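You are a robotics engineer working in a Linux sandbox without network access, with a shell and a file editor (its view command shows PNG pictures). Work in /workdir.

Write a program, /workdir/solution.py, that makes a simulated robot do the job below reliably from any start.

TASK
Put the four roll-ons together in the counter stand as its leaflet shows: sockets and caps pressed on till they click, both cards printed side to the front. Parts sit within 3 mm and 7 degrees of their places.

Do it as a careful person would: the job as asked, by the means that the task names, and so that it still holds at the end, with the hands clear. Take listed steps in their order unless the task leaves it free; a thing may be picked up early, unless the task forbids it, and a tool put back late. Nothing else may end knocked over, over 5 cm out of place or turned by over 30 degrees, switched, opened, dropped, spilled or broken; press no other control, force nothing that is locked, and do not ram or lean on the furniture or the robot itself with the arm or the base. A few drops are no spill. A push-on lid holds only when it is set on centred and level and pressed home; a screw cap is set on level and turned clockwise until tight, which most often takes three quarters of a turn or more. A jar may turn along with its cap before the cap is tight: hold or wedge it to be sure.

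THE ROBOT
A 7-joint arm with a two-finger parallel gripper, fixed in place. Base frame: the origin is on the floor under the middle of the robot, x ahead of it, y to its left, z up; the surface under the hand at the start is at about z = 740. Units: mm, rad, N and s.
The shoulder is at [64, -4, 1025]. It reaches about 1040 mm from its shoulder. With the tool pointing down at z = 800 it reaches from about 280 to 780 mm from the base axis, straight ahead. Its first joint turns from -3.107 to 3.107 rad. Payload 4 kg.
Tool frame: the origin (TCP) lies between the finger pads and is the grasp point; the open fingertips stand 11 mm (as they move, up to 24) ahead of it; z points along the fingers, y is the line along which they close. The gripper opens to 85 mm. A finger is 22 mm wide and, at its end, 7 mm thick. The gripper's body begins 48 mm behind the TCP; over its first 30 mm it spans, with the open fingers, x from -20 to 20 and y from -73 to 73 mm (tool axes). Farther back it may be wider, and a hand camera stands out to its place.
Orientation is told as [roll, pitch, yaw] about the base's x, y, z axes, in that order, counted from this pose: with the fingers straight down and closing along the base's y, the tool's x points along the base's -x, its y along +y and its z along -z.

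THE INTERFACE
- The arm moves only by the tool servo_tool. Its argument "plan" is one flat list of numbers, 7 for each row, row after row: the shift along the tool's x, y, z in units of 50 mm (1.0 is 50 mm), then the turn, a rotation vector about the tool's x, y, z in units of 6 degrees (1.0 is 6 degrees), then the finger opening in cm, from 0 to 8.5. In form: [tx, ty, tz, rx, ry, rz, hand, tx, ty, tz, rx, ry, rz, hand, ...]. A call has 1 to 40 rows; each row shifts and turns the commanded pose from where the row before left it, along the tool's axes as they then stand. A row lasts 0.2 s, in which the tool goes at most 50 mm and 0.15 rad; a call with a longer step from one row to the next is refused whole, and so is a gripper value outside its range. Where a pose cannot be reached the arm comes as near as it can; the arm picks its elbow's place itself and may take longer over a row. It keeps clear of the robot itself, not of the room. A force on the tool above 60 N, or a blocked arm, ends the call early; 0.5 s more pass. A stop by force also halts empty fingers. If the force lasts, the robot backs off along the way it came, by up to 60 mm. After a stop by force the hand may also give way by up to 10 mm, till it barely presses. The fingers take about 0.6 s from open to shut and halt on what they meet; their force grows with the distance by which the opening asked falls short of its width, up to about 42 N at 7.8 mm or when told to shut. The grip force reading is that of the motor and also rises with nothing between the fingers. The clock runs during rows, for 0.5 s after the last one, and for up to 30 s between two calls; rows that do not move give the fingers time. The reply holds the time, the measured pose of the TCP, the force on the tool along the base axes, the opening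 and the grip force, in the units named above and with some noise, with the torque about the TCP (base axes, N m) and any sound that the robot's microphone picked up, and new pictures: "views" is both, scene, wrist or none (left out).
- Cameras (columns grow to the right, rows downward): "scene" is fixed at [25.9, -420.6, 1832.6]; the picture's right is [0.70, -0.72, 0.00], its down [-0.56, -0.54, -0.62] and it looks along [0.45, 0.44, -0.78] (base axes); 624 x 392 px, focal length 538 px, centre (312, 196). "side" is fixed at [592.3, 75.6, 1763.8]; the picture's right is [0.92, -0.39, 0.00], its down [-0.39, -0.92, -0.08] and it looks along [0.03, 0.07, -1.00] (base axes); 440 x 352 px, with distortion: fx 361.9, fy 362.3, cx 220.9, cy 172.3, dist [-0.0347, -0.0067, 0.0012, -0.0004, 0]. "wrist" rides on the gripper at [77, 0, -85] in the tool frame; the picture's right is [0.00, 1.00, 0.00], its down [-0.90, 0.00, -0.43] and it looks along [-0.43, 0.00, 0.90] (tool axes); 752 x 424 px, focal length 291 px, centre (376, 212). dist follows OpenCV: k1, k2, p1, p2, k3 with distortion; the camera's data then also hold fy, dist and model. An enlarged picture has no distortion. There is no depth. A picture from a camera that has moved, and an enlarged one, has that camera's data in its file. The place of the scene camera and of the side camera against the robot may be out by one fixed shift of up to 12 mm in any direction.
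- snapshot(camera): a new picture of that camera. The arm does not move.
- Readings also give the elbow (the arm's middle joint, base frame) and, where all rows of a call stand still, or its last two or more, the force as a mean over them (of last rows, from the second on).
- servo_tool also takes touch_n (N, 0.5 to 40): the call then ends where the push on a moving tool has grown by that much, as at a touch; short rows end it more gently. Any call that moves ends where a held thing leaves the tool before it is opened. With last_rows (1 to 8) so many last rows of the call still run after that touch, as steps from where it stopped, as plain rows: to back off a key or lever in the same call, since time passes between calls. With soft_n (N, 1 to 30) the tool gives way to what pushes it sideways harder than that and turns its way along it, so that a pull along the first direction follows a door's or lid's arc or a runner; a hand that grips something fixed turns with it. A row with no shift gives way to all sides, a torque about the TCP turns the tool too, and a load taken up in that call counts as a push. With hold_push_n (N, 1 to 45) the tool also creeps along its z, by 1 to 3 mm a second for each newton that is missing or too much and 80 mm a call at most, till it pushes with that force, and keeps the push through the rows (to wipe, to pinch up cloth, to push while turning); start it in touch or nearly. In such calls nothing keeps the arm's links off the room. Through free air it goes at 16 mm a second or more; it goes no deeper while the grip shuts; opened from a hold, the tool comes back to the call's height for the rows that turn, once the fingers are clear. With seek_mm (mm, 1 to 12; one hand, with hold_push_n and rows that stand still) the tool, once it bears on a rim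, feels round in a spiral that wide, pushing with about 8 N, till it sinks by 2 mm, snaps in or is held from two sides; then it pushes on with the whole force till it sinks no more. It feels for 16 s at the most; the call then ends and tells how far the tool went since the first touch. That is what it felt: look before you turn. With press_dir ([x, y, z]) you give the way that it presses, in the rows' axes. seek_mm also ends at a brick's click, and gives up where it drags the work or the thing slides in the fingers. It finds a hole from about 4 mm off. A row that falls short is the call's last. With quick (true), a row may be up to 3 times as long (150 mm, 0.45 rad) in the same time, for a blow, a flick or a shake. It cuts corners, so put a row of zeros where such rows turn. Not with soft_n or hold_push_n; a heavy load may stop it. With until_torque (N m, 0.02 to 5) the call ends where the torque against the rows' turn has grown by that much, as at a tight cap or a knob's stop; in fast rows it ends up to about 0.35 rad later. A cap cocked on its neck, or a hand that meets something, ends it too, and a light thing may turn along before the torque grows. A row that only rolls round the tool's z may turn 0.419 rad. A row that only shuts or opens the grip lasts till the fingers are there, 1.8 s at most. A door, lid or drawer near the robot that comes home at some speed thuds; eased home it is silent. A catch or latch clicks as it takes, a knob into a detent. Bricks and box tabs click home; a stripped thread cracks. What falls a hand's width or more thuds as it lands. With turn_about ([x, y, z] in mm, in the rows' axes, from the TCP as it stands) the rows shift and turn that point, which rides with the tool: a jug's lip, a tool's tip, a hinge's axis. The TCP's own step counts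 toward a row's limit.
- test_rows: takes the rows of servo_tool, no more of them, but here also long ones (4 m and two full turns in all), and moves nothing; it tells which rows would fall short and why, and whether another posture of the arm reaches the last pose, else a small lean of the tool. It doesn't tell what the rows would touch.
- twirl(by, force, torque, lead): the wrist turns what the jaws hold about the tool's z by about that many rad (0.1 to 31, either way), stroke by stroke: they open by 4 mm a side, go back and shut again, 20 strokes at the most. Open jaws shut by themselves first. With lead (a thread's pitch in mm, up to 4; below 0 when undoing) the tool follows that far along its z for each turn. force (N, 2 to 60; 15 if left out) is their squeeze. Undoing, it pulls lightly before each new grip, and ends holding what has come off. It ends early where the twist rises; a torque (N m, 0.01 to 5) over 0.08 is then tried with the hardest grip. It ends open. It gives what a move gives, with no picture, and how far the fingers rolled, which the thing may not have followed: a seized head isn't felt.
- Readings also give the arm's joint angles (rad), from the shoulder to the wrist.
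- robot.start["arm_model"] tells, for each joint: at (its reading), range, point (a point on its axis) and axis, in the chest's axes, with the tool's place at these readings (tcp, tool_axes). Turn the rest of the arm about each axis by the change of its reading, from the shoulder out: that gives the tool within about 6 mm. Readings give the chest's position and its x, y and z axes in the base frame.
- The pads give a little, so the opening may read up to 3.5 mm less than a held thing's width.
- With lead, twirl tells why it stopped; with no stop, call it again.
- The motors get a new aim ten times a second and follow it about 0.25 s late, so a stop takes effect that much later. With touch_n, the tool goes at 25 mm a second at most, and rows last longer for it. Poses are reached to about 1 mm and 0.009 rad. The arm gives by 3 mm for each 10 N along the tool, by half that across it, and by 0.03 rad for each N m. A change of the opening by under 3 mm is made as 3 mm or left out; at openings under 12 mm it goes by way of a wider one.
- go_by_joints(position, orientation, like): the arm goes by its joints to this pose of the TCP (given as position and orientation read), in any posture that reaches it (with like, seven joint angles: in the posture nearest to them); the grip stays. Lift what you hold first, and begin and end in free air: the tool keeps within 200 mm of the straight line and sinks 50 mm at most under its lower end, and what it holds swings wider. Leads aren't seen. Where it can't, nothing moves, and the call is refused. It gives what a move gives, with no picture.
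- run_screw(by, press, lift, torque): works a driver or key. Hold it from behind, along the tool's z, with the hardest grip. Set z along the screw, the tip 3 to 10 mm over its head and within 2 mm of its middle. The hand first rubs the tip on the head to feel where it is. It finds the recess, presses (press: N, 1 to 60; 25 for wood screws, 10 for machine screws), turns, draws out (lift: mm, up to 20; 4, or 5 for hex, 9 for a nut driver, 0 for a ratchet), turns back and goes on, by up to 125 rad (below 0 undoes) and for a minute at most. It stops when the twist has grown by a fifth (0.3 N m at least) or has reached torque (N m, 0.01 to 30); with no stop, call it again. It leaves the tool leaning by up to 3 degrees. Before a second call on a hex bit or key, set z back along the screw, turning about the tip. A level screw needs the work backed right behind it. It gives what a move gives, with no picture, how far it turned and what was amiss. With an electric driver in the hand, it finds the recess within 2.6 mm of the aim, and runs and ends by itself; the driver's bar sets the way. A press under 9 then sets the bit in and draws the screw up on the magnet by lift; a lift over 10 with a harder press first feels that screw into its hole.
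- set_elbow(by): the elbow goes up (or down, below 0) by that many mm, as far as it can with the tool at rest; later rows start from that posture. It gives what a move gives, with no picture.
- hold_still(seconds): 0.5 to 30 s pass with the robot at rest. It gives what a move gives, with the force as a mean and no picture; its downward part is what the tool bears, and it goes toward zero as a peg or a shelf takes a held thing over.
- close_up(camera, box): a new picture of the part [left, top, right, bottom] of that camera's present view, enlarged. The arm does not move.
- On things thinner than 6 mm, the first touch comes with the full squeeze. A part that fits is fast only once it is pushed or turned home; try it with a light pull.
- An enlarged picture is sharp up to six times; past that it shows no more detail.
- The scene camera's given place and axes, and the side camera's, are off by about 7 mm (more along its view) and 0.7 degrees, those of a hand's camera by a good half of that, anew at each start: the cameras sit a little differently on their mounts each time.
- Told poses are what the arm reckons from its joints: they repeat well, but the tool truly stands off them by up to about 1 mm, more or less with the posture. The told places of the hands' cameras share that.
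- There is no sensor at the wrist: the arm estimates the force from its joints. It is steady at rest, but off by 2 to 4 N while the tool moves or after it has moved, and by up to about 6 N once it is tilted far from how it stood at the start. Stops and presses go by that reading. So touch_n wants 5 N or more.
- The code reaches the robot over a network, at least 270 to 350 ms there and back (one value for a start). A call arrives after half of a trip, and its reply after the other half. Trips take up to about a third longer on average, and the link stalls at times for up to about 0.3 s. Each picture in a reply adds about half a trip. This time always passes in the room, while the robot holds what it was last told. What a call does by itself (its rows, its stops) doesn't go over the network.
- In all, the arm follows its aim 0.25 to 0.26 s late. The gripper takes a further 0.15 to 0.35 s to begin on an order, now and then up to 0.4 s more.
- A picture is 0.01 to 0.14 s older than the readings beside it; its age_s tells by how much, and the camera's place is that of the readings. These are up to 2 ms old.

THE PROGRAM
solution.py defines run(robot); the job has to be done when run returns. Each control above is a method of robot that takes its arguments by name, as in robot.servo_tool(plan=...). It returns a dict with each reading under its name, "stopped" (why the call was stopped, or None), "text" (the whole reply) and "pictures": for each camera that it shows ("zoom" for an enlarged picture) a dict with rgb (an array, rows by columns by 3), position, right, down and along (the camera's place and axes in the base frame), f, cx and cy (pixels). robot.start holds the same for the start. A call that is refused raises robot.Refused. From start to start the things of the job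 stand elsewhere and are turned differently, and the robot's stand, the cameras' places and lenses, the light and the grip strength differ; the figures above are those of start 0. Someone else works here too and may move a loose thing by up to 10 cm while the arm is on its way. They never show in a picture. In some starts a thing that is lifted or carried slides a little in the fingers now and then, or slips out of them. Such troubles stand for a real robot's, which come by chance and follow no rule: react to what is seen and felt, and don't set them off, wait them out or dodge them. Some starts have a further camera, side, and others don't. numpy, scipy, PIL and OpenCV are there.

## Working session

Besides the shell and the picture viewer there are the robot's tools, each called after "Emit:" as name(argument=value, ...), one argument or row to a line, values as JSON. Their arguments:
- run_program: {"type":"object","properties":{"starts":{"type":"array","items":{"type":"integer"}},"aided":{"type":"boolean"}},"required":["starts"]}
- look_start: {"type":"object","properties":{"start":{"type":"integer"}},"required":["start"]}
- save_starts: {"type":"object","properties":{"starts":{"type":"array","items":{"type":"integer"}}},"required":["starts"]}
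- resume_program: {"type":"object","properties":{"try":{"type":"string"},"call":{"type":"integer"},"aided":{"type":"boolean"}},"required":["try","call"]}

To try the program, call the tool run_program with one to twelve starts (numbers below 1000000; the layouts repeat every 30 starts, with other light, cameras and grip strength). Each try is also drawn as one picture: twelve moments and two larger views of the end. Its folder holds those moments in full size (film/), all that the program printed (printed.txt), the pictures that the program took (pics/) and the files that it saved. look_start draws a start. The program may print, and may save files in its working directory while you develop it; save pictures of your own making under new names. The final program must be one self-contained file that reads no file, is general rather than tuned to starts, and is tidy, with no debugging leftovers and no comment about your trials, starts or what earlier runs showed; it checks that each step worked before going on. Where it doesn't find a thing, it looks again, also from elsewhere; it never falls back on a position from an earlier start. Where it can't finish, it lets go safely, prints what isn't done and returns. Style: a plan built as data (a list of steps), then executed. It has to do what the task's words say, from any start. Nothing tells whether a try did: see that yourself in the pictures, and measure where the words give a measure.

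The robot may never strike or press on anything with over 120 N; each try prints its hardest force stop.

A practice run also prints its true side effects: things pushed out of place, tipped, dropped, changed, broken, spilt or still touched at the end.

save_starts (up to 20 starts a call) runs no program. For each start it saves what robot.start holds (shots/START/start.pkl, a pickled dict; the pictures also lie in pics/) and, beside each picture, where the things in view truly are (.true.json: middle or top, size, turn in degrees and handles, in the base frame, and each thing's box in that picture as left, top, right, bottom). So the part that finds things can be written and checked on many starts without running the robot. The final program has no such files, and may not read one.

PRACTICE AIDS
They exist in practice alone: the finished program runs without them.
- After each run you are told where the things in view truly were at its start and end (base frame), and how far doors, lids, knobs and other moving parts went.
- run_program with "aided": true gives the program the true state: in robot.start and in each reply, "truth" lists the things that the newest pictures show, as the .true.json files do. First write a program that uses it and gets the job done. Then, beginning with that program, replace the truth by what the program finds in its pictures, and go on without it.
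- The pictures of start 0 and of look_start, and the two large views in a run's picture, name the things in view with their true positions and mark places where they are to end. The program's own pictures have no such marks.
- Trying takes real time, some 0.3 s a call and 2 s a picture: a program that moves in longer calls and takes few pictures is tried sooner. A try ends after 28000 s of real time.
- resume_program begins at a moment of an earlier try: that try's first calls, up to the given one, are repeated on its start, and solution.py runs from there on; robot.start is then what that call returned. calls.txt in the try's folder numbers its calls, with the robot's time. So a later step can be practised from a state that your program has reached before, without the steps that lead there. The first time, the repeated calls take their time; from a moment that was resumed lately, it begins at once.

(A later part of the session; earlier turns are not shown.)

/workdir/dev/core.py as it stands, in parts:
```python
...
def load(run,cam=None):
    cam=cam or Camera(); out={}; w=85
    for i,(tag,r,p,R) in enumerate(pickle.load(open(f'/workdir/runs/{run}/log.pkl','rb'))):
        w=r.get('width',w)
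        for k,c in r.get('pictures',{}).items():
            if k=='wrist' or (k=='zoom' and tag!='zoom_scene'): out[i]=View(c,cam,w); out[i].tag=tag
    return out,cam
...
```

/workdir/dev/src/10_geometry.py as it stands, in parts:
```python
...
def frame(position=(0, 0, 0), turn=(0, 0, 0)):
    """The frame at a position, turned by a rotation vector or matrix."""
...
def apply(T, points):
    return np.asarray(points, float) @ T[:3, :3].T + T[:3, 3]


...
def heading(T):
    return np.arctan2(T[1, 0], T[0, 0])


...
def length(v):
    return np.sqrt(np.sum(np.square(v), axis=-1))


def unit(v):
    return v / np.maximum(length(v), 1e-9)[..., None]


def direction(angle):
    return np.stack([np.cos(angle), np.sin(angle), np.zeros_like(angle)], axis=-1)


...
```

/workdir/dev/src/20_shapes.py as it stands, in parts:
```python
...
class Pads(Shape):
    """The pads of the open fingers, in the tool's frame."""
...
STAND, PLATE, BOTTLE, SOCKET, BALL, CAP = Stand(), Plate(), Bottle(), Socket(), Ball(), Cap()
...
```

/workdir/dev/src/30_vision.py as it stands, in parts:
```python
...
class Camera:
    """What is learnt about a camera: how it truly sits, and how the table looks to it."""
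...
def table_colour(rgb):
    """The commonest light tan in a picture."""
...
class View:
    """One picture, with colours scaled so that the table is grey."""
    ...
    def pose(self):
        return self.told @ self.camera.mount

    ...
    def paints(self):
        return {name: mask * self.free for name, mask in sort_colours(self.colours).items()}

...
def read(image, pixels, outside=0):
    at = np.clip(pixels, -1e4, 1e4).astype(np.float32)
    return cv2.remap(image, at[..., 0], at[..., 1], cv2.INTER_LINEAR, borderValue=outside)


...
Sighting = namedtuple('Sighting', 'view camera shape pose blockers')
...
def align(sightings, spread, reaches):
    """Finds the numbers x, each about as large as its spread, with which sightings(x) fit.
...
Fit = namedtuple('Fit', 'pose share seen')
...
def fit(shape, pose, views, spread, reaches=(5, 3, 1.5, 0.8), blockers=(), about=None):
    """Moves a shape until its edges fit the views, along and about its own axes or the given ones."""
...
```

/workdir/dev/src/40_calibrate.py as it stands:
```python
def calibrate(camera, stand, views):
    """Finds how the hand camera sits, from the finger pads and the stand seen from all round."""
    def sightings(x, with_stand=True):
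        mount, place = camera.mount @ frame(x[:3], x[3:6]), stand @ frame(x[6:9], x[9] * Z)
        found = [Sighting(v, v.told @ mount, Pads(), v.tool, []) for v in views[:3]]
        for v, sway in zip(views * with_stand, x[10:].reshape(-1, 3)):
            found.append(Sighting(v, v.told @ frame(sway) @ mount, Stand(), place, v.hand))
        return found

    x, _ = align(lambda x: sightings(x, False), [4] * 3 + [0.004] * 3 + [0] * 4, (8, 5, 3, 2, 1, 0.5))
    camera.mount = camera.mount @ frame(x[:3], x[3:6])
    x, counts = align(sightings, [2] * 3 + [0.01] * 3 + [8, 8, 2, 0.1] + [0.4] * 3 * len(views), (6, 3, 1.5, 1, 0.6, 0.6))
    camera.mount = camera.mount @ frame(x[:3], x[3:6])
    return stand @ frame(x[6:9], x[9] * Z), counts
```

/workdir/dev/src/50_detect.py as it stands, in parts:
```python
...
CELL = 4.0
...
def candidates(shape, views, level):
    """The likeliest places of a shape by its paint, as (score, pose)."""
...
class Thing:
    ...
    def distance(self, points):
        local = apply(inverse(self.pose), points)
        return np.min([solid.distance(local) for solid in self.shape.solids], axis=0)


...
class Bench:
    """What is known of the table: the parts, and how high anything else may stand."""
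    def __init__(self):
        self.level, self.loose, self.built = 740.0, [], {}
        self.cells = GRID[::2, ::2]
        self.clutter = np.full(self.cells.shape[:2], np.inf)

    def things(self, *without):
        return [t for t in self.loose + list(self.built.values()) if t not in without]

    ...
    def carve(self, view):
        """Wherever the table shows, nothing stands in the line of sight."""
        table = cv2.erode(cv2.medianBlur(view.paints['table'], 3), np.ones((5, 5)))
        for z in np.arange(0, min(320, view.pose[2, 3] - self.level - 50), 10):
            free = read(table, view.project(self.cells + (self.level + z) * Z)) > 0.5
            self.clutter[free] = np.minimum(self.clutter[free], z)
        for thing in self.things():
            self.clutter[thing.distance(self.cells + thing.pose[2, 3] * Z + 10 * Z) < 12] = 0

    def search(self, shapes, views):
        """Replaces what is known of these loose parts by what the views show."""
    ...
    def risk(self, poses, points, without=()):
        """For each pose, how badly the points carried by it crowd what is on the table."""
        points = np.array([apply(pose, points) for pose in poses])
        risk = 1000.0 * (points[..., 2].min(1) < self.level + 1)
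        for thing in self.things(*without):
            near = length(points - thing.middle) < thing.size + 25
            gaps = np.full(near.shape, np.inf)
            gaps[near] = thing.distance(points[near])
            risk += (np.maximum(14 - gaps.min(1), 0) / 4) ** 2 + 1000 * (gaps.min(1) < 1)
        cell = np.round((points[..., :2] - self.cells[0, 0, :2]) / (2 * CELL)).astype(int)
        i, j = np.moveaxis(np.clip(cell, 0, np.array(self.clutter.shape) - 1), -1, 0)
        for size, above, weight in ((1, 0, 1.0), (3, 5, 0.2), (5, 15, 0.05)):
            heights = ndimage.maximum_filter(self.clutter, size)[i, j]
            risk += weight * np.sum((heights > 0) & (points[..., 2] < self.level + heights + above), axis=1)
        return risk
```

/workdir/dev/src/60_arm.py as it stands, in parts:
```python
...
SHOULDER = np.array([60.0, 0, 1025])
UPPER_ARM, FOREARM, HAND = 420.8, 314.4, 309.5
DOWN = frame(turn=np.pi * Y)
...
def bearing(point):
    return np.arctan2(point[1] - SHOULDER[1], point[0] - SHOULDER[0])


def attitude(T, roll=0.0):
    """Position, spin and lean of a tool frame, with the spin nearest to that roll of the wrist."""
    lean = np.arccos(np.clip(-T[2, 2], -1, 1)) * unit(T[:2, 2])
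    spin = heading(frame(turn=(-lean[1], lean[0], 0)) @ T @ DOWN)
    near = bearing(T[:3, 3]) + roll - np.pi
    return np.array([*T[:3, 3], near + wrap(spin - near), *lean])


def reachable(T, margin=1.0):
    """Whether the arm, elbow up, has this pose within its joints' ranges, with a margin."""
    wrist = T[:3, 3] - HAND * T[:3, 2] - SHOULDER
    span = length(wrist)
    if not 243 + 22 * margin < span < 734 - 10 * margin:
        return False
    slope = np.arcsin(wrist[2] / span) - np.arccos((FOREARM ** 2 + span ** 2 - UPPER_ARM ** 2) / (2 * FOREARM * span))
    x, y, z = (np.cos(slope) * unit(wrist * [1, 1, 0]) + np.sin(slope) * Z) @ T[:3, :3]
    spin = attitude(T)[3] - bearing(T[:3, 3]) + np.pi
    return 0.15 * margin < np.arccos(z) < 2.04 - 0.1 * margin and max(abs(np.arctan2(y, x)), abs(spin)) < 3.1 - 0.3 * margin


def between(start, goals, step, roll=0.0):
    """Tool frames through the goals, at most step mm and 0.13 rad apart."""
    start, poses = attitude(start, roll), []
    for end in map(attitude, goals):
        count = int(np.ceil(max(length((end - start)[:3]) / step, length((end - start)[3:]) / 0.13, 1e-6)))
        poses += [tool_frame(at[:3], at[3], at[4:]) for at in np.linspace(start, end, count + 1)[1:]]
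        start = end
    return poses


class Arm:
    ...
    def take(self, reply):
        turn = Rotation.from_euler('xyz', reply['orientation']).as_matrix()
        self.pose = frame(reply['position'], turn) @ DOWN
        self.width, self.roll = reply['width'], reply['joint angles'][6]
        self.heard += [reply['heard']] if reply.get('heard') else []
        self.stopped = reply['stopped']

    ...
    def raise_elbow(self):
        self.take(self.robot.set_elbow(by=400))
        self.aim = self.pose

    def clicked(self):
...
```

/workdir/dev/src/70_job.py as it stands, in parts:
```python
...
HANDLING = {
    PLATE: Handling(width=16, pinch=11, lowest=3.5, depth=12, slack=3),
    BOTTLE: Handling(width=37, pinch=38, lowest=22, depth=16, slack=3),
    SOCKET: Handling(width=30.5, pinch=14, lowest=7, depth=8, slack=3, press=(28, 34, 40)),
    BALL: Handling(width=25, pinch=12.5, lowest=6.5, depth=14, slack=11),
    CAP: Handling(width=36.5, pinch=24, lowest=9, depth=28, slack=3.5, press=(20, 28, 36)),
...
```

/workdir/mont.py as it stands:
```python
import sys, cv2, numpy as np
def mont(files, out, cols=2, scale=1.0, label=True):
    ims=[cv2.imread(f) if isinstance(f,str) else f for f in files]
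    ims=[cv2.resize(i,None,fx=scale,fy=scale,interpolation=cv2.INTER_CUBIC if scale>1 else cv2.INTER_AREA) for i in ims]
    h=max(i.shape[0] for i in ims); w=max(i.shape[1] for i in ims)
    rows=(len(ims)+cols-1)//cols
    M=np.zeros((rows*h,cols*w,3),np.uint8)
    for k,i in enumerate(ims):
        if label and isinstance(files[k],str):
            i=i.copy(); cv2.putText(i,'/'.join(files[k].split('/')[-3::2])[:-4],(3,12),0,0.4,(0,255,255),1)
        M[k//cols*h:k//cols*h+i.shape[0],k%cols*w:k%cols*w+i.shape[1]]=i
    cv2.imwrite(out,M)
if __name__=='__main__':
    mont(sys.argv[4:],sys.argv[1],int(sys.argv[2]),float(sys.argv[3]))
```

View /workdir/runs/016_start3/film.png

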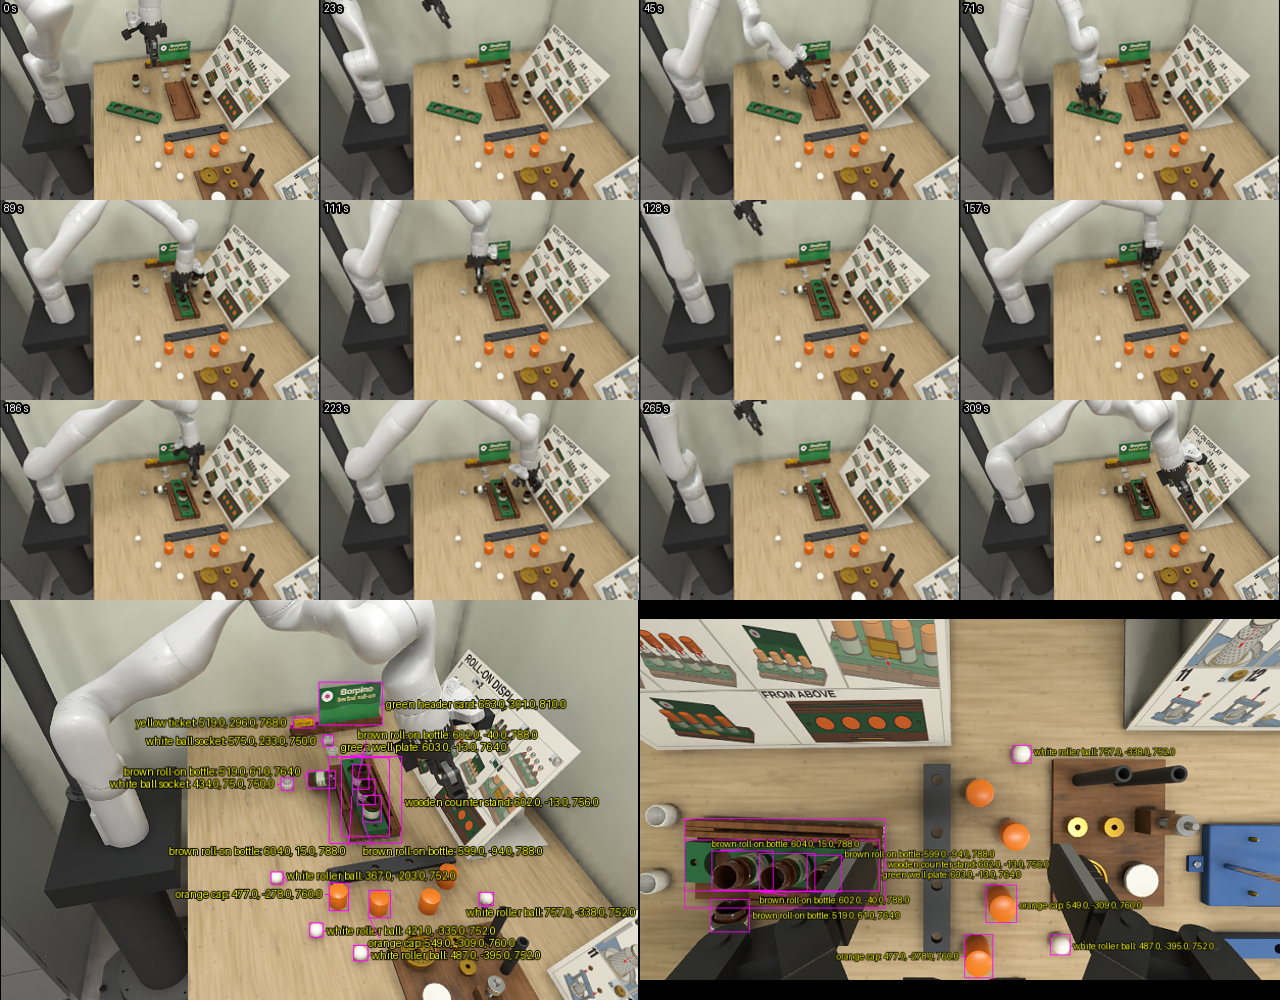

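```bash
cd /workdir; cat > dev/jl.py <<'E'
import pickle,sys,numpy as np
np.set_printoptions(suppress=True,precision=2,linewidth=200)
L=pickle.load(open(f'/workdir/runs/{sys.argv[1]}/calls.pkl','rb'))
a,b=int(sys.argv[2]),int(sys.argv[3]); last=None
for i,(n,kw,r) in enumerate(L,1):
    if a<=i<=b and n not in('snapshot','close_up'):
        q=np.array(r['joint angles'])
        if last is None or np.abs(q-last).max()>float(sys.argv[4]):
            print(i,n[:5],np.round(r['position']).astype(int),np.round(np.degrees(r['orientation'])).astype(int),q,np.round(r['elbow']).astype(int)); last=q
E
python3 dev/jl.py 016_start3 1 146 0.3; python3 - <<'E'
import pickle,numpy as np
s=pickle.load(open('/workdir/shots/3/start.pkl','rb')); print(s['arm_model']); print(s['position'],s['joint angles'])
E
```

```text
1 set_e [ 456  -62 1034] [0 0 0] [ 2.19 -0.36  2.11  1.65  0.31  1.32  3.01] [ 154 -107 1421]
3 servo [ 520   40 1070] [   0   25 -180] [ 2.52 -0.08  2.42  1.82  0.12  0.83 -0.15] [  93   -3 1445]
5 servo [ 400 -300 1050] [   0   25 -180] [ 1.62 -0.18  2.56  1.78 -0.32  0.97  1.11] [  81  -72 1439]
7 servo [ 400  -38 1050] [  0  25 180] [ 1.79  0.39  2.42  2.14 -0.6   1.    0.88] [  41  162 1413]
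9 servo [ 402  215 1055] [ -1  25 179] [ 1.82  0.94  2.19  1.94 -0.93  1.41  0.41] [  -9  336 1270]
13 servo [ 660  -37 1050] [  0  25 180] [ 0.68  0.79  1.53  1.45 -1.1   1.32  0.81] [ 303  181 1317]
15 servo [ 661 -300 1051] [  0  25 180] [-0.04  0.86  1.31  1.1  -1.22  1.49  1.08] [ 381  -24 1296]
17 servo [603 -13 899] [  0   0 -90] [ 0.54  0.91  1.15  1.4  -0.82  1.36  2.2 ] [ 352  164 1280]
20 servo [553 -14 870] [   0   40 -180] [ 0.8   0.81  1.29  2.36 -2.04  0.9   1.89] [ 283  216 1309]
23 servo [603 -14 900] [ 0  0 90] [ 0.59  1.03  1.38  1.4  -1.    1.5  -0.84] [ 368  193 1237]
27 servo [370 -51 800] [   0    0 -121] [ 0.37  0.55  0.73  2.29 -0.74  0.54  1.98] [ 272   76 1380]
34 servo [602 -13 816] [  0   0 178] [ 0.5   0.98  1.    1.49 -0.86  1.16  0.62] [ 373  161 1255]
43 servo [407 145 839] [  0   0 165] [ 1.18  0.75  1.2   2.06 -0.88  0.98  0.25] [ 181  264 1329]
50 servo [509  47 839] [  0   0 164] [ 0.78  0.85  1.13  1.8  -0.86  1.09  0.39] [ 293  218 1299]
53 servo [ 399 -300 1050] [  0  25 180] [-0.02  0.29  1.22  1.79 -0.74  1.18  1.47] [ 185  -12 1427]
56 servo [ 362  -21 1020] [  0  25 180] [ 0.11 -0.28  0.17  2.28  0.04  0.71  0.04] [ -56  -19 1429]
58 servo [ 363  224 1020] [  0  25 180] [ 0.2   0.04 -0.73  2.02  0.49  0.88 -1.21] [  72   -5 1445]
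60 servo [ 586  223 1019] [  0  25 180] [ 0.14  0.46 -0.57  1.53  0.62  0.93 -0.93] [ 241   18 1404]
62 servo [ 587  -21 1020] [  0  25 180] [-0.58  0.34 -0.7   1.72  0.36  0.74 -0.26] [ 172  -81 1422]
64 servo [ 587 -266 1020] [   0   25 -180] [-1.06  0.56 -0.77  1.45  0.25  0.87  0.33] [ 161 -194 1385]
67 servo [706 226 838] [ 0  0 90] [ 0.4   1.1   0.22  0.69 -0.2   1.36 -1.83] [ 409  141 1213]
75 servo [602 -40 838] [  0   0 163] [-0.13  0.76 -0.1   1.44  0.09  0.95 -0.29] [ 346  -44 1330]
84 servo [702  84 841] [  0 -15 -30] [-0.09  0.95 -0.64  1.24  0.84  1.02  1.9 ] [ 398  -38 1272]
91 servo [603  14 839] [  0 -15 -62] [-0.14  0.78 -0.51  1.55  0.77  0.96  1.35] [ 350  -46 1326]
100 servo [584 -45 857] [ -2 -14  37] [ 0.07  0.61  0.37  1.75 -0.6   0.71 -1.83] [ 303   10 1368]
101 servo [716 -52 840] [  0 -15  30] [ 0.05  0.89  0.42  1.23 -0.62  0.95 -2.08] [ 389   11 1287]
108 servo [598 -94 839] [  0 -15  57] [-0.15  0.73  0.27  1.54 -0.55  0.91 -1.44] [ 339  -49 1336]
118 servo [ 400 -300 1050] [  0  25 180] [-0.87  0.17  0.12  1.76 -0.45  1.    1.18] [ 102  -57 1440]
121 servo [ 363  -21 1020] [   0   25 -180] [-0.21 -0.28 -0.06  2.27 -0.12  0.71  0.22] [ -54   19 1430]
123 servo [ 363  224 1021] [  0  25 180] [-0.26  0.09 -1.22  2.01  0.56  0.91 -1.26] [  88  -17 1444]
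125 servo [ 586  224 1021] [   0   25 -180] [-0.09  0.58 -0.99  1.52  0.9   1.08 -1.11] [ 284  -29 1380]
127 servo [ 586  -21 1021] [   0   25 -180] [-0.86  0.53 -1.21  1.71  0.76  0.88 -0.59] [ 188 -163 1391]
129 servo [ 587 -266 1019] [   0   25 -180] [-1.25  0.77 -1.27  1.45  0.74  1.02 -0.02] [ 142 -278 1330]
133 servo [ 401 -299 1050] [   0   25 -180] [-1.91  0.7  -1.64  1.73  0.61  1.06  0.21] [ -41 -247 1350]
136 servo [ 405 -113  990] [   0   25 -180] [-1.89  0.42 -1.77  2.18  0.56  0.66 -0.18] [  -5 -154 1411]
138 servo [405 124 991] [   0   25 -180] [-1.76  0.02 -2.23  2.17  0.37  0.61 -0.72] [  44   -1 1446]
140 servo [660 124 990] [   0   25 -180] [-2.54 -0.55 -2.52  1.49 -0.38  0.78  0.1 ] [ 235  139 1382]
142 servo [ 660 -113  991] [   0   25 -180] [-2.93 -0.59 -2.31  1.49 -0.79  0.93  0.83] [ 291   67 1371]
144 servo [ 660 -253  990] [   0   25 -180] [-3.06 -1.08 -1.5   1.29 -1.53  1.62  1.22] [ 433   42 1216]
{'at': [2.06054, -0.79465, 1.42367, 1.65108, 0.78453, 1.61879, 2.49093], 'range': [[-3.05433, 3.05433], [-2.19911, 2.19911], [-3.05433, 3.05433], [0.03491, 2.53073], [-3.05433, 3.05433], [-2.04204, 2.04204], [-3.05433, 3.05433]], 'point': [[60.0, 0.0, -128.4], [64.7, 2.5, 0.0], [141.0, -126.9, 147.4], [208.7, -256.0, 299.3], [371.5, -126.5, 313.8], [455.6, -62.3, 318.9], [455.5, -62.1, 151.4]], 'axis': [[0.0, 0.0, 1.0], [-0.8824, -0.4704, 0.0], [-0.3357, 0.6297, -0.7006], [-0.4553, 0.5426, 0.7059], [-0.795, -0.6047, -0.048], [-0.6054, 0.7959, 0.0004], [0.0002, -0.0004, 1.0]], 'slides': [False, False, False, False, False, False, False], 'tcp': [455.5, -62.0, 9.4], 'tool_axes': [[-1.0, 0.0003, 0.0002], [0.0003, 1.0, 0.0004], [-0.0002, 0.0004, -1.0]]}
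[455.5, -61.9, 1034.1] [2.061, -0.794, 1.424, 1.651, 0.784, 1.618, 2.491]
```

```bash
cd /workdir; tail -42 runs/016_start2/notes.txt | cut -c1-150 | grep -v "^ "'  '; python3 mont.py v/a.png 3 0.55 runs/016_start1/pics/00[4-9]*.png runs/016_start1/pics/01[0-2]*.png runs/016_start4/pics/00[4-9]*.png;  python3 - <<'E'
import pickle,numpy as np
np.set_printoptions(suppress=True,precision=2,linewidth=200)
for k in range(30):
    s=pickle.load(open(f'/workdir/shots/{k}/start.pkl','rb')); print(k,np.round(s['position']),np.array(s['orientation']),np.array(s['joint angles']),np.round(s['elbow']))
E
```

```text
 334 grip 0.91 79 [-0.1  0.  -0.1] [-0.1 -0.1  0. ]
 336 gap 13.1 [1.1 0.7]
 338 grip 0.95 80 [ 0.2  0.  -0. ] [-0.  -0.1  0. ]
 340 gap 12.3 [-1.5  0.2]
 342 grip 0.98 81 [-0.1  0.1 -0.1] [-0.   0.1 -0. ]
 344 gap 14.0 [-0.3  0.6]
 346 grip 0.96 83 [-0.1 -0.1  0.1] [0.1 0.1 0. ]
 348 gap 12.6 [-0.2 -1.6]
 350 grip 0.9 80 [-0.1 -0.  -0.2] [ 0. -0. -0.]
 352 gap 12.6 [1.1 0.5]
 354 grip 0.89 79 [-0.   0.  -0.1] [-0. -0. -0.]
 356 gap 12.6 [-1.9 -1.1]
 358 grip 0.86 80 [-0.  -0.  -0.1] [ 0.  0. -0.]
 360 gap 12.8 [-0.9  0.6]
 362 grip 0.88 80 [-0.2  0.  -0. ] [-0.1 -0.   0. ]
 364 gap 12.1 [ 0.2 -0.7]
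 365 TROUBLE the header card does not go in
 365 Traceback (most recent call last):
  File "solution.py", line 1183, in run
  File "solution.py", line 1155, in mount
  File "solution.py", line 1090, in insert
<run_path>.Trouble: the header card does not go in

During handling of the above exception, another exception occurred:

Traceback (most recent call last):
  File "solution.py", line 1214, in run
  File "solution.py", line 1188, in run
  File "solution.py", line 1166, in recover
RuntimeError: held

 365 end, real 621 cpu 32
0 [ 338.  293. 1051.] [0. 0. 0.] [ 0.75  0.24 -0.07  1.57  0.02  1.34  2.32] [ 137.   64. 1434.]
1 [ 228.  399. 1046.] [0. 0. 0.] [ 1.16  0.3  -0.01  1.49  0.    1.34  1.97] [ 116.  114. 1426.]
2 [ 458.  -39. 1050.] [0. 0. 0.] [ 2.12 -0.79  1.4   1.61  0.78  1.66  2.44] [ 223. -245. 1326.]
3 [ 456.  -62. 1034.] [0. 0. 0.] [ 2.06 -0.79  1.42  1.65  0.78  1.62  2.49] [ 209. -256. 1324.]
4 [ 252.  385. 1051.] [0. 0. 0.] [ 1.1   0.3  -0.01  1.49  0.    1.36  2.04] [ 120.  107. 1427.]
5 [ 446.  115. 1015.] [ 0. -0.  0.] [-0.39  0.41 -0.96  1.64  0.35  1.27  2.5 ] [ 206.  -69. 1413.]
6 [ 213.  382. 1060.] [0. 0. 0.] [ 1.18  0.25 -0.    1.52  0.    1.37  1.96] [ 104.   93. 1433.]
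7 [ 311.  282. 1090.] [0. 0. 0.] [ 0.84  0.16 -0.    1.54  0.    1.44  2.3 ] [ 108.   46. 1440.]
8 [ 430.  164. 1021.] [0. 0. 0.] [-0.08  0.33 -0.67  1.62  0.21  1.26  2.52] [ 191.  -17. 1424.]
9 [ 471.   30. 1009.] [ 0.  0. -0.] [-0.74  0.85 -1.65  1.62  0.85  1.6   2.23] [ 282. -221. 1305.]
10 [189. 325. 993.] [0. 0. 0.] [ 1.18  0.16 -0.02  1.86  0.    1.12  1.95] [  91.   60. 1440.]
11 [ 350.  298. 1004.] [ 0.  0. -0.] [ 0.76  0.3  -0.04  1.64  0.01  1.2   2.33] [ 153.   81. 1427.]
12 [ 488. -238. 1008.] [0. 0. 0.] [-0.13  0.5   0.63  1.4  -0.29  1.34 -2.38] [ 263.  -32. 1392.]
13 [ 486.  243. 1042.] [0. 0. 0.] [ 0.26  0.48 -0.43  1.28  0.2   1.42  2.47] [ 248.   43. 1399.]
14 [ 346.  302. 1052.] [0. 0. 0.] [ 0.74  0.27 -0.1   1.53  0.03  1.35  2.31] [ 145.   70. 1431.]
15 [ 494.  135. 1029.] [-0.  0.  0.] [-0.25  0.51 -0.89  1.44  0.39  1.38  2.49] [ 252.  -57. 1395.]
16 [ 451.   91. 1091.] [0. 0. 0.] [-0.56  0.44 -1.22  1.44  0.41  1.54  2.5 ] [ 202. -101. 1408.]
17 [ 220.  404. 1034.] [0. 0. 0.] [1.19 0.32 0.   1.52 0.   1.31 1.95] [ 114.  119. 1425.]
18 [ 483.   12. 1037.] [0. 0. 0.] [-0.69  0.5  -1.12  1.52  0.46  1.41  2.68] [ 208. -133. 1396.]
19 [ 465. -283. 1047.] [-0. -0.  0.] [-0.32  0.47  0.48  1.29 -0.21  1.44 -2.35] [ 240.  -66. 1399.]
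20 [ 517. -167. 1005.] [0. 0. 0.] [ 0.07  0.5   0.69  1.42 -0.32  1.33 -2.51] [ 267.    8. 1391.]
21 [ 452.  -83. 1072.] [0. 0. 0.] [ 0.74  0.59  1.63  1.56 -0.59  1.62 -2.27] [ 245.  154. 1370.]
22 [ 483.   66. 1032.] [0. 0. 0.] [-0.55  0.53 -1.13  1.51  0.48  1.41  2.53] [ 232. -116. 1391.]
23 [ 307.  297. 1068.] [ 0. -0.  0.] [ 0.86  0.18 -0.02  1.58  0.01  1.38  2.26] [ 115.   55. 1438.]
24 [ 255.  382. 1066.] [0. 0. 0.] [ 1.07  0.29 -0.04  1.45  0.01  1.4   2.04] [ 122.  102. 1428.]
25 [ 445. -113. 1068.] [0. 0. 0.] [-0.01  0.22  0.36  1.54 -0.08  1.39 -2.77] [ 155.   -7. 1435.]
26 [ 319.  332. 1048.] [0. 0. 0.] [ 0.88  0.28 -0.04  1.52  0.01  1.34  2.23] [ 137.   85. 1430.]
27 [ 172.  335. 1091.] [0. 0. 0.] [ 1.23  0.1  -0.01  1.61  0.    1.43  1.9 ] [  79.   37. 1444.]
28 [ 232.  362. 1067.] [0. 0. 0.] [1.12 0.22 0.   1.54 0.   1.38 2.02] [ 105.   81. 1435.]
29 [ 392.  236. 1065.] [0. 0. 0.] [ 0.29  0.27 -0.42  1.51  0.11  1.39  2.42] [ 165.   26. 1431.]
```

View /workdir/v/a.png

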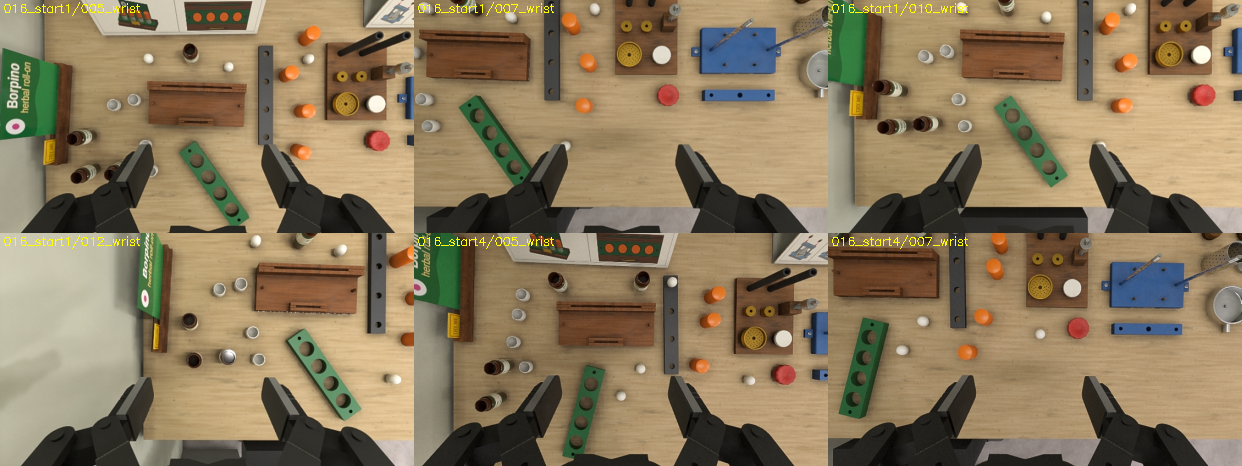

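```bash
cd /workdir; ls runs/016_start1/pics; cat runs/016_start1/pics/005_wrist.json; head -8 runs/016_start1/calls.txt | cut -c1-200; cat >> dev/core.py <<'E'
import json, os
def loadrun(run,cam=None):
    """views of a debug run, by call number (as in notes.txt)"""
    cam=cam or Camera(); out={}; w=85
    L=pickle.load(open(f'/workdir/runs/{run}/calls.pkl','rb')); files=sorted(_g.glob(f'/workdir/runs/{run}/pics/*.png'))
    files=[f for f in files if not os.path.basename(f).startswith('000')]; k=0
    for i,(n,kw,r) in enumerate(L,1):
        w=r.get('width',w)
        if n in('snapshot','close_up'):
            c=json.load(open(files[k][:-3]+'json')); c['rgb']=cv2.imread(files[k])[...,::-1].copy()
            out[i]=View(c,cam,w); out[i].file=files[k]; k+=1
    return out,cam
E
cat > dev/t5.py <<'E'
from core import *
for run in sys.argv[1:]:
    V,cam=loadrun(run); vs=list(V.values())[:7]; cam.table_colour=table_colour(vs[0].rgb); print(run,cam.table_colour)
    for score,place in candidates(STAND,vs,740):
        for a in (0,np.pi):
            f=fit(STAND,place@frame(turn=a*Z),vs,(10,10,0,0,0,.2),(8,5,3,1.5)); print(round(score,2),place[:2,3],np.degrees(heading(place)).round(),f.pose[:2,3],np.degrees(heading(f.pose)).round(),round(f.share,2),f.seen)
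E
cd dev; python3 t5.py 016_start1 016_start4 016_start2
```

```text
000_scene.json
000_scene.png
000_side.json
000_side.png
000_wrist.json
000_wrist.png
005_wrist.json
005_wrist.png
007_wrist.json
007_wrist.png
010_wrist.json
010_wrist.png
012_wrist.json
012_wrist.png
015_wrist.json
015_wrist.png
017_wrist.json
017_wrist.png
020_wrist.json
020_wrist.png
{"position": [553.8, 38.9, 1178.9], "right": [-0.0015, -1.0, -0.0012], "down": [-1.0, 0.0015, 0.006], "along": [-0.006, 0.0012, -1.0], "f": 291.3, "cx": 376.0, "cy": 212.0, "age_s": 0.038}1 1.0 s set_elbow
2 2.0 s servo_tool
3 8.3 s servo_tool
4 8.6 s snapshot
5 12.3 s servo_tool
6 12.6 s snapshot
7 16.1 s servo_tool
8 16.4 s snapshot
016_start1 [178. 152. 111.]
0.96 [584.  64.] 88.0 [582.833  66.909] 88.0 0.4 2376
0.96 [584.  64.] 88.0 [582.713  66.777] -92.0 0.43 2398
0.61 [588. 128.] 88.0 [584.734 125.952] 88.0 0.31 2249
0.61 [588. 128.] 88.0 [584.564 128.808] -92.0 0.25 2267
0.59 [584.   0.] 88.0 [580.528  -0.97 ] 88.0 0.28 2374
0.59 [584.   0.] 88.0 [580.286  -1.494] -92.0 0.24 2395
0.36 [588. 192.] 88.0 [586.929 190.145] 88.0 0.23 2110
0.36 [588. 192.] 88.0 [586.74  193.763] -92.0 0.2 2129
016_start4 [159. 134.  98.]
0.93 [620.  76.] 88.0 [618.584  75.465] 88.0 0.25 2529
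0.93 [620.  76.] 88.0 [619.134  74.851] -91.0 0.35 2532
0.59 [620. 140.] 88.0 [617.565 135.768] 89.0 0.21 2365
0.59 [620. 140.] 88.0 [617.283 144.361] -91.0 0.25 2307
0.58 [616.  12.] 88.0 [616.     15.577] 89.0 0.22 2555
0.58 [616.  12.] 88.0 [616.001  10.492] -91.0 0.21 2566
0.36 [ 660. -316.] 0.0 [ 664.221 -312.581] 0.0 0.18 1599
0.36 [ 660. -316.] 0.0 [ 663.582 -316.04 ] 179.0 0.15 1515
016_start2 [144. 121.  81.]
0.96 [612.  36.] 92.0 [612.581  38.232] 92.0 0.39 2454
0.96 [612.  36.] 92.0 [612.635  38.17 ] -88.0 0.48 2503
0.61 [612. 100.] 92.0 [610.114  97.65 ] 93.0 0.29 2388
0.61 [612. 100.] 92.0 [610.002 101.683] -88.0 0.31 2377
0.6 [616. -28.] 92.0 [614.662 -21.718] 92.0 0.32 2426
0.6 [616. -28.] 92.0 [614.706 -26.216] -88.0 0.32 2492
0.35 [ 664. -376.] 0.0 [ 667.506 -371.676] 3.0 0.14 1710
0.35 [ 664. -376.] 0.0 [ 668.635 -375.679] 180.0 0.14 1563
```

```bash
cd /workdir; grep -A16 "==== header" runs/016_start2/notes.txt | cut -c1-150; grep "^  25 found" runs/016_start2/notes.txt; ls runs/016_start2/film; ls runs/016_start2/pics | tail -40 | grep png | tr '\n' ' '; python3 mont.py v/a.png 2 0.8 $(ls runs/016_start2/pics/*.png | tail -15 | head -5) runs/016_start2/film/$(ls runs/016_start2/film | grep png | tail -1)
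```

```text
 314 ==== header card
 314 choose 506.8 [603.6 377.3 748.3] [ 0.1 44.9 -2.3]
 315 travel 1237.3 5 [599.8 382.  910.2] [ 0.1 44.9 -2.3]
 318 found 0.96 188 [ 3.9  0.5 -0. ]
 322 grip 1.0 84 [-1.1  0.3  1.5] [-0.3  0.2 -0.1]
 322 travel 1010.1 5 [655.1  35.6 916.8] [-268.    -1.3   45.1]
 325 stand 1.0 45 [-0.   0.2]
 326 grip 0.99 78 [-0.3 -0.   0.3] [0.1 0.2 0. ]
 328 gap 11.6 [-0.3 -0.7]
 330 grip 0.97 79 [ 0.2 -0.1 -0.1] [ 0.1 -0.3 -0. ]
 332 gap 11.8 [-1.6  0.3]
 334 grip 0.91 79 [-0.1  0.  -0.1] [-0.1 -0.1  0. ]
 336 gap 13.1 [1.1 0.7]
 338 grip 0.95 80 [ 0.2  0.  -0. ] [-0.  -0.1  0. ]
 340 gap 12.3 [-1.5  0.2]
 342 grip 0.98 81 [-0.1  0.1 -0.1] [-0.   0.1 -0. ]
 344 gap 14.0 [-0.3  0.6]
  25 found [('ball', [483.0, -115.0]), ('ball', [712.0, -13.0]), ('ball', [796.0, -287.0]), ('ball', [433.0, -271.0]), ('ticket', [470.0, 381.0]), ('cap', [494.0, -249.0]), ('socket', [651.0, 207.0]), ('socket', [590.0, 233.0]), ('cap', [721.0, -227.0]), ('socket', [506.0, 221.0]), ('cap', [634.0, -262.0]), ('bottle', [719.0, 124.0]), ('bottle', [786.0, 270.0]), ('cap', [571.0, -291.0]), ('socket', [716.0, 187.0]), ('plate', [374.0, -31.0]), ('bottle', [441.0, 91.0]), ('bottle', [528.0, 281.0]), ('header card', [604.0, 377.0]), ('stand', [610.0, 39.0])]
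00_0s.png
01_31s.png
02_62s.png
03_94s.png
04_129s.png
05_172s.png
06_222s.png
07_276s.png
08_346s.png
09_459s.png
10_569s.png
11_682s.png
341_wrist.png 342_zoom.png 346_zoom.png 348_wrist.png 349_zoom.png 356_zoom.png 360_wrist.png 361_zoom.png 365_zoom.png 368_wrist.png 369_zoom.png 374_zoom.png 378_zoom.png 382_zoom.png 386_zoom.png 390_zoom.png 394_zoom.png 398_zoom.png 403_zoom.png 407_zoom.png 
```

View /workdir/v/a.png

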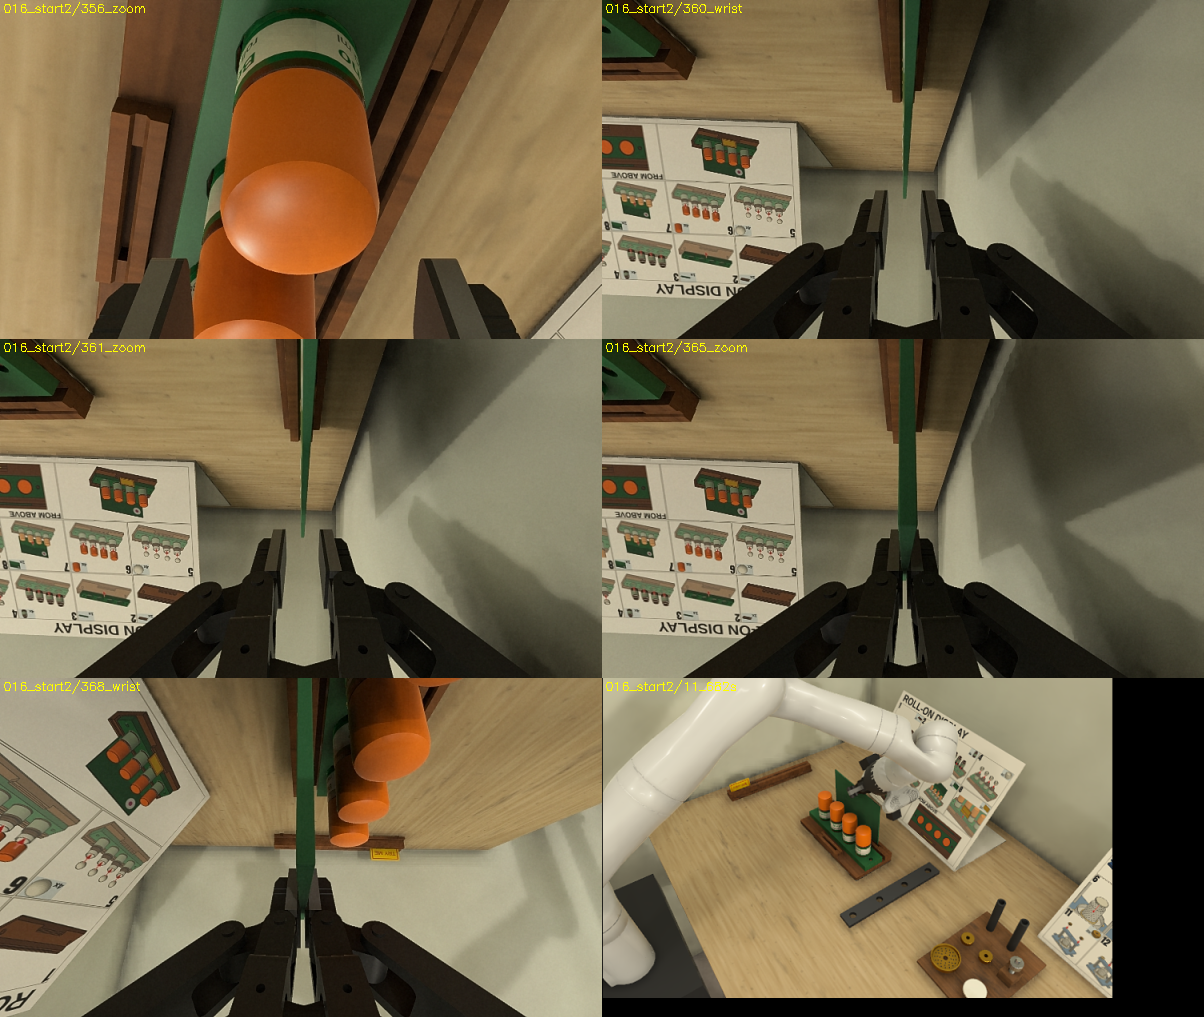

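```bash
cd /workdir/dev
python3 - <<'E'
import re
def sub(f,a,b):
    s=open(f).read(); assert s.count(a)==1,(f,a,s.count(a)); open(f,'w').write(s.replace(a,b))
# ---- arm
f='src/60_arm.py'
s=open(f).read()
a=s.index('def reachable'); b=s.index('def between')
s=s[:a]+'''def reachable(T, margin=1.0):
    """Whether the arm, elbow up, has this pose well away from its limits and singular postures."""
    wrist = T[:3, 3] - HAND * T[:3, 2] - SHOULDER
    span = length(wrist)
    if not 243 + 22 * margin < span < 734 - 10 * margin:
        return False
    upper, fore = (np.arcsin(wrist[2] / span) + way * np.arccos((a ** 2 + span ** 2 - b ** 2) / (2 * a * span))
                   for way, a, b in ((1, UPPER_ARM, FOREARM), (-1, FOREARM, UPPER_ARM)))
    x, y, z = (np.cos(fore) * unit(wrist * [1, 1, 0]) + np.sin(fore) * Z) @ T[:3, :3]
    roll = max(abs(np.arctan2(y, x)), abs(attitude(T)[3] - bearing(T[:3, 3]) + np.pi))
    return np.cos(upper) > 0.1 * margin and 0.15 * margin < np.arccos(z) < 2.04 - 0.1 * margin and roll < 3.1 - 0.3 * margin


'''+s[b:]
open(f,'w').write(s)
sub(f,"""        self.width, self.roll = reply['width'], reply['joint angles'][6]
""","""        self.width, self.joints, self.elbow = reply['width'], reply['joint angles'], np.array(reply['elbow'])
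        self.roll = self.joints[6]
""")
sub(f,"""        self.take(self.robot.set_elbow(by=400))
        self.aim = self.pose
""","""        \"\"\"Brings the elbow back on top where it has drifted to a side.\"\"\"
        if abs((self.elbow - SHOULDER) @ np.cross(Z, direction(bearing(apply(self.pose, -HAND * Z))))) > 50:
            self.take(self.robot.set_elbow(by=400))
            self.aim = self.pose

    def unwind(self):
        \"\"\"Takes the plain posture for the present pose, if the joints are wound against each other.\"\"\"
        if max(abs(self.joints[2]), abs(self.joints[4])) > 0.9:
            turn = Rotation.from_matrix((self.pose @ DOWN)[:3, :3]).as_euler('xyz')
            self.take(self.robot.go_by_joints(position=self.pose[:3, 3].tolist(), orientation=turn.tolist(),
                                              like=[0, 0.3, 0, 1.6, 0, 0.8, 0]))
            self.aim = self.pose
""")
# ---- calibrate
open('src/40_calibrate.py','w').write('''def calibrate(camera, place, views):
    """Finds how the hand camera sits, from the finger pads and the stand seen from all round.

    Returns the fit of the stand, whose place is given roughly and either way round.
    """
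    def sightings(x, stand=None):
        mount = camera.mount @ frame(x[:3], x[3:6])
        found = [Sighting(v, v.told @ mount, Pads(), v.tool, []) for v in views[:3]]
        return found + [Sighting(v, v.told @ frame(sway) @ mount, STAND, stand @ frame(x[6:9], x[9] * Z), v.hand)
                        for v, sway in zip(views, x[10:].reshape(-1, 3))]

    x, _ = align(sightings, [4] * 3 + [0.004] * 3, (8, 5, 3, 2, 1, 0.5))
    camera.mount = camera.mount @ frame(x[:3], x[3:6])
    spread, results = [2] * 3 + [0.01] * 3 + [8, 8, 2, 0.1] + [0.4] * 3 * len(views), []
    for stand in (place, place @ frame(turn=np.pi * Z)):
        x, counts = align(lambda x: sightings(x, stand), spread, (9, 6, 3, 1.5, 1, 0.6))
        good, seen = counts[3:].sum(0)
        results.append((Fit(stand @ frame(x[6:9], x[9] * Z), good / max(seen, 1), seen), frame(x[:3], x[3:6])))
        note('calibrate', round(good / seen, 2), seen)
    found, correction = max(results, key=lambda r: r[0].share)
    camera.mount = camera.mount @ correction
    return found
''')
# ---- bench
f='src/50_detect.py'
s=open(f).read()
a=s.index("        cell = np.round((points")
s=s[:a]+'''        cells = (points - self.cells[0, 0] - self.level * Z) / (2 * CELL)
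        gaps = ndimage.map_coordinates(self.room, np.moveaxis(cells, -1, 0), order=1, mode='nearest')
        return risk + (np.maximum(14 - gaps.min(1), 0) / 6) ** 2
'''
open(f,'w').write(s)
sub(f,"""        self.clutter = np.full(self.cells.shape[:2], np.inf)
""","""        self.clutter = np.full(self.cells.shape[:2], 320.0)

    @cached_property
    def room(self):
        \"\"\"The distance to the clutter from each point of a grid over the table; negative within it.\"\"\"
        solid = self.clutter[..., None] > 2 * CELL * np.arange(60) + CELL
        solid[self.clutter >= 320] = True
        return 2 * CELL * np.where(solid, 0.5 - ndimage.distance_transform_edt(solid),
                                   ndimage.distance_transform_edt(~solid) - 0.5)
""")
sub(f,"""            self.clutter[thing.distance(self.cells + thing.pose[2, 3] * Z + 10 * Z) < 12] = 0
""","""            self.clutter[thing.distance(self.cells + thing.pose[2, 3] * Z + 10 * Z) < 16] = 0
        vars(self).pop('room', None)
""")
E
cat > t6.py <<'E'
from core import *
import time
def note(*a): print(*a)
import core; core.note=note
run=sys.argv[1]
V,cam=loadrun(run); vs=list(V.values())[:13]; cam.table_colour=table_colour(vs[0].rgb)
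t=time.time(); place=candidates(STAND,vs[:7],740)[0][1]; close=vs[7:]
f=calibrate(cam,place,close[::2]+close[1::2]+vs[:7]); print(f,time.time()-t)
b=Bench(); b.level=f.pose[2,3]; b.built['stand']=Thing(STAND,f.pose); b.search(list(HANDLING),vs[:7]+close[::2]); print(time.time()-t)
for v in vs[:7]+close[::2]: b.carve(v)
print(time.time()-t); b.room; print(time.time()-t)
im=cv2.applyColorMap((np.sqrt(b.clutter/320)*255).astype(np.uint8)[::-1,::-1],cv2.COLORMAP_JET); im=cv2.resize(im,None,fx=5,fy=5,interpolation=0)
for th in b.things():
    x,y=th.pose[:2,3]; cv2.putText(im,th.shape.name[:2],(int((720-y)/8*5)-8,int((1120-x)/8*5)+3),0,.4,(255,255,255))
cv2.imwrite('/workdir/v/a.png',im)
E
python3 t6.py 016_start2
```

```text
calibrate 0.44 4053
calibrate 0.95 4132
Fit(pose=array([[  0.037,   0.999,   0.   , 609.702],
       [ -0.999,   0.037,   0.   ,  39.33 ],
       [  0.   ,   0.   ,   1.   , 740.235],
       [  0.   ,   0.   ,   0.   ,   1.   ]]), share=np.float64(0.9528073572120038), seen=np.int64(4132)) 2.231492280960083
10.292580366134644
11.251023292541504
11.55626130104065
```

View /workdir/v/a.png

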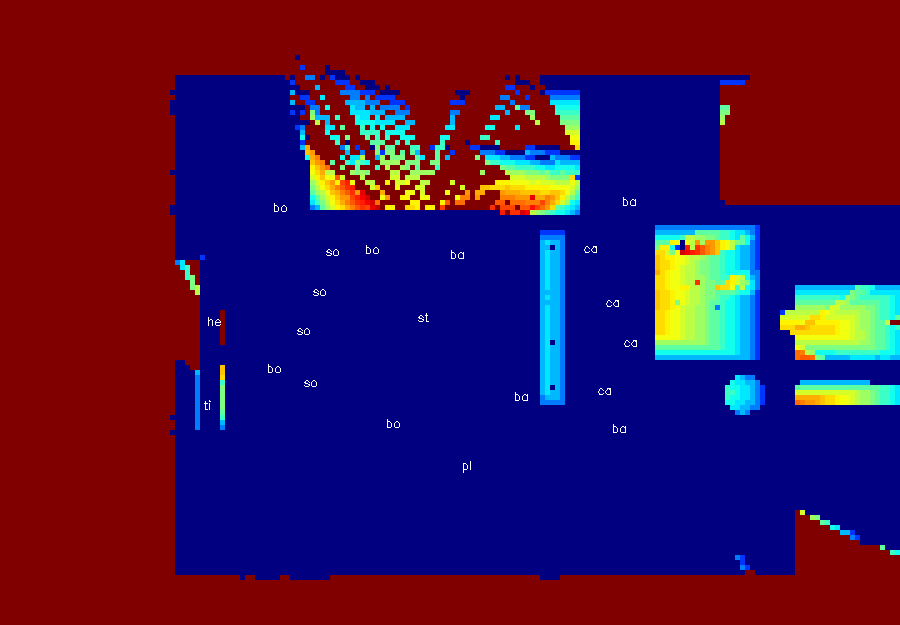

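```bash
cd /workdir/dev && cat > t7.py <<'E'
from core import *
V,cam=loadrun(sys.argv[1]); vs=list(V.values())[:13]; cam.table_colour=table_colour(vs[0].rgb); ims=[]
for k in (0,4,5,6,7,9):
    v=vs[k]; m=cv2.erode(cv2.medianBlur(v.paints['table'], 3), np.ones((5, 5)))>0
    im=v.rgb[...,::-1].copy(); im[m]=im[m]*0.5+np.array([120,60,0]); ims.append(im)
mont(ims,'/workdir/v/a.png',2,0.8)
E
python3 t7.py 016_start2
```

```text
(no output)
```

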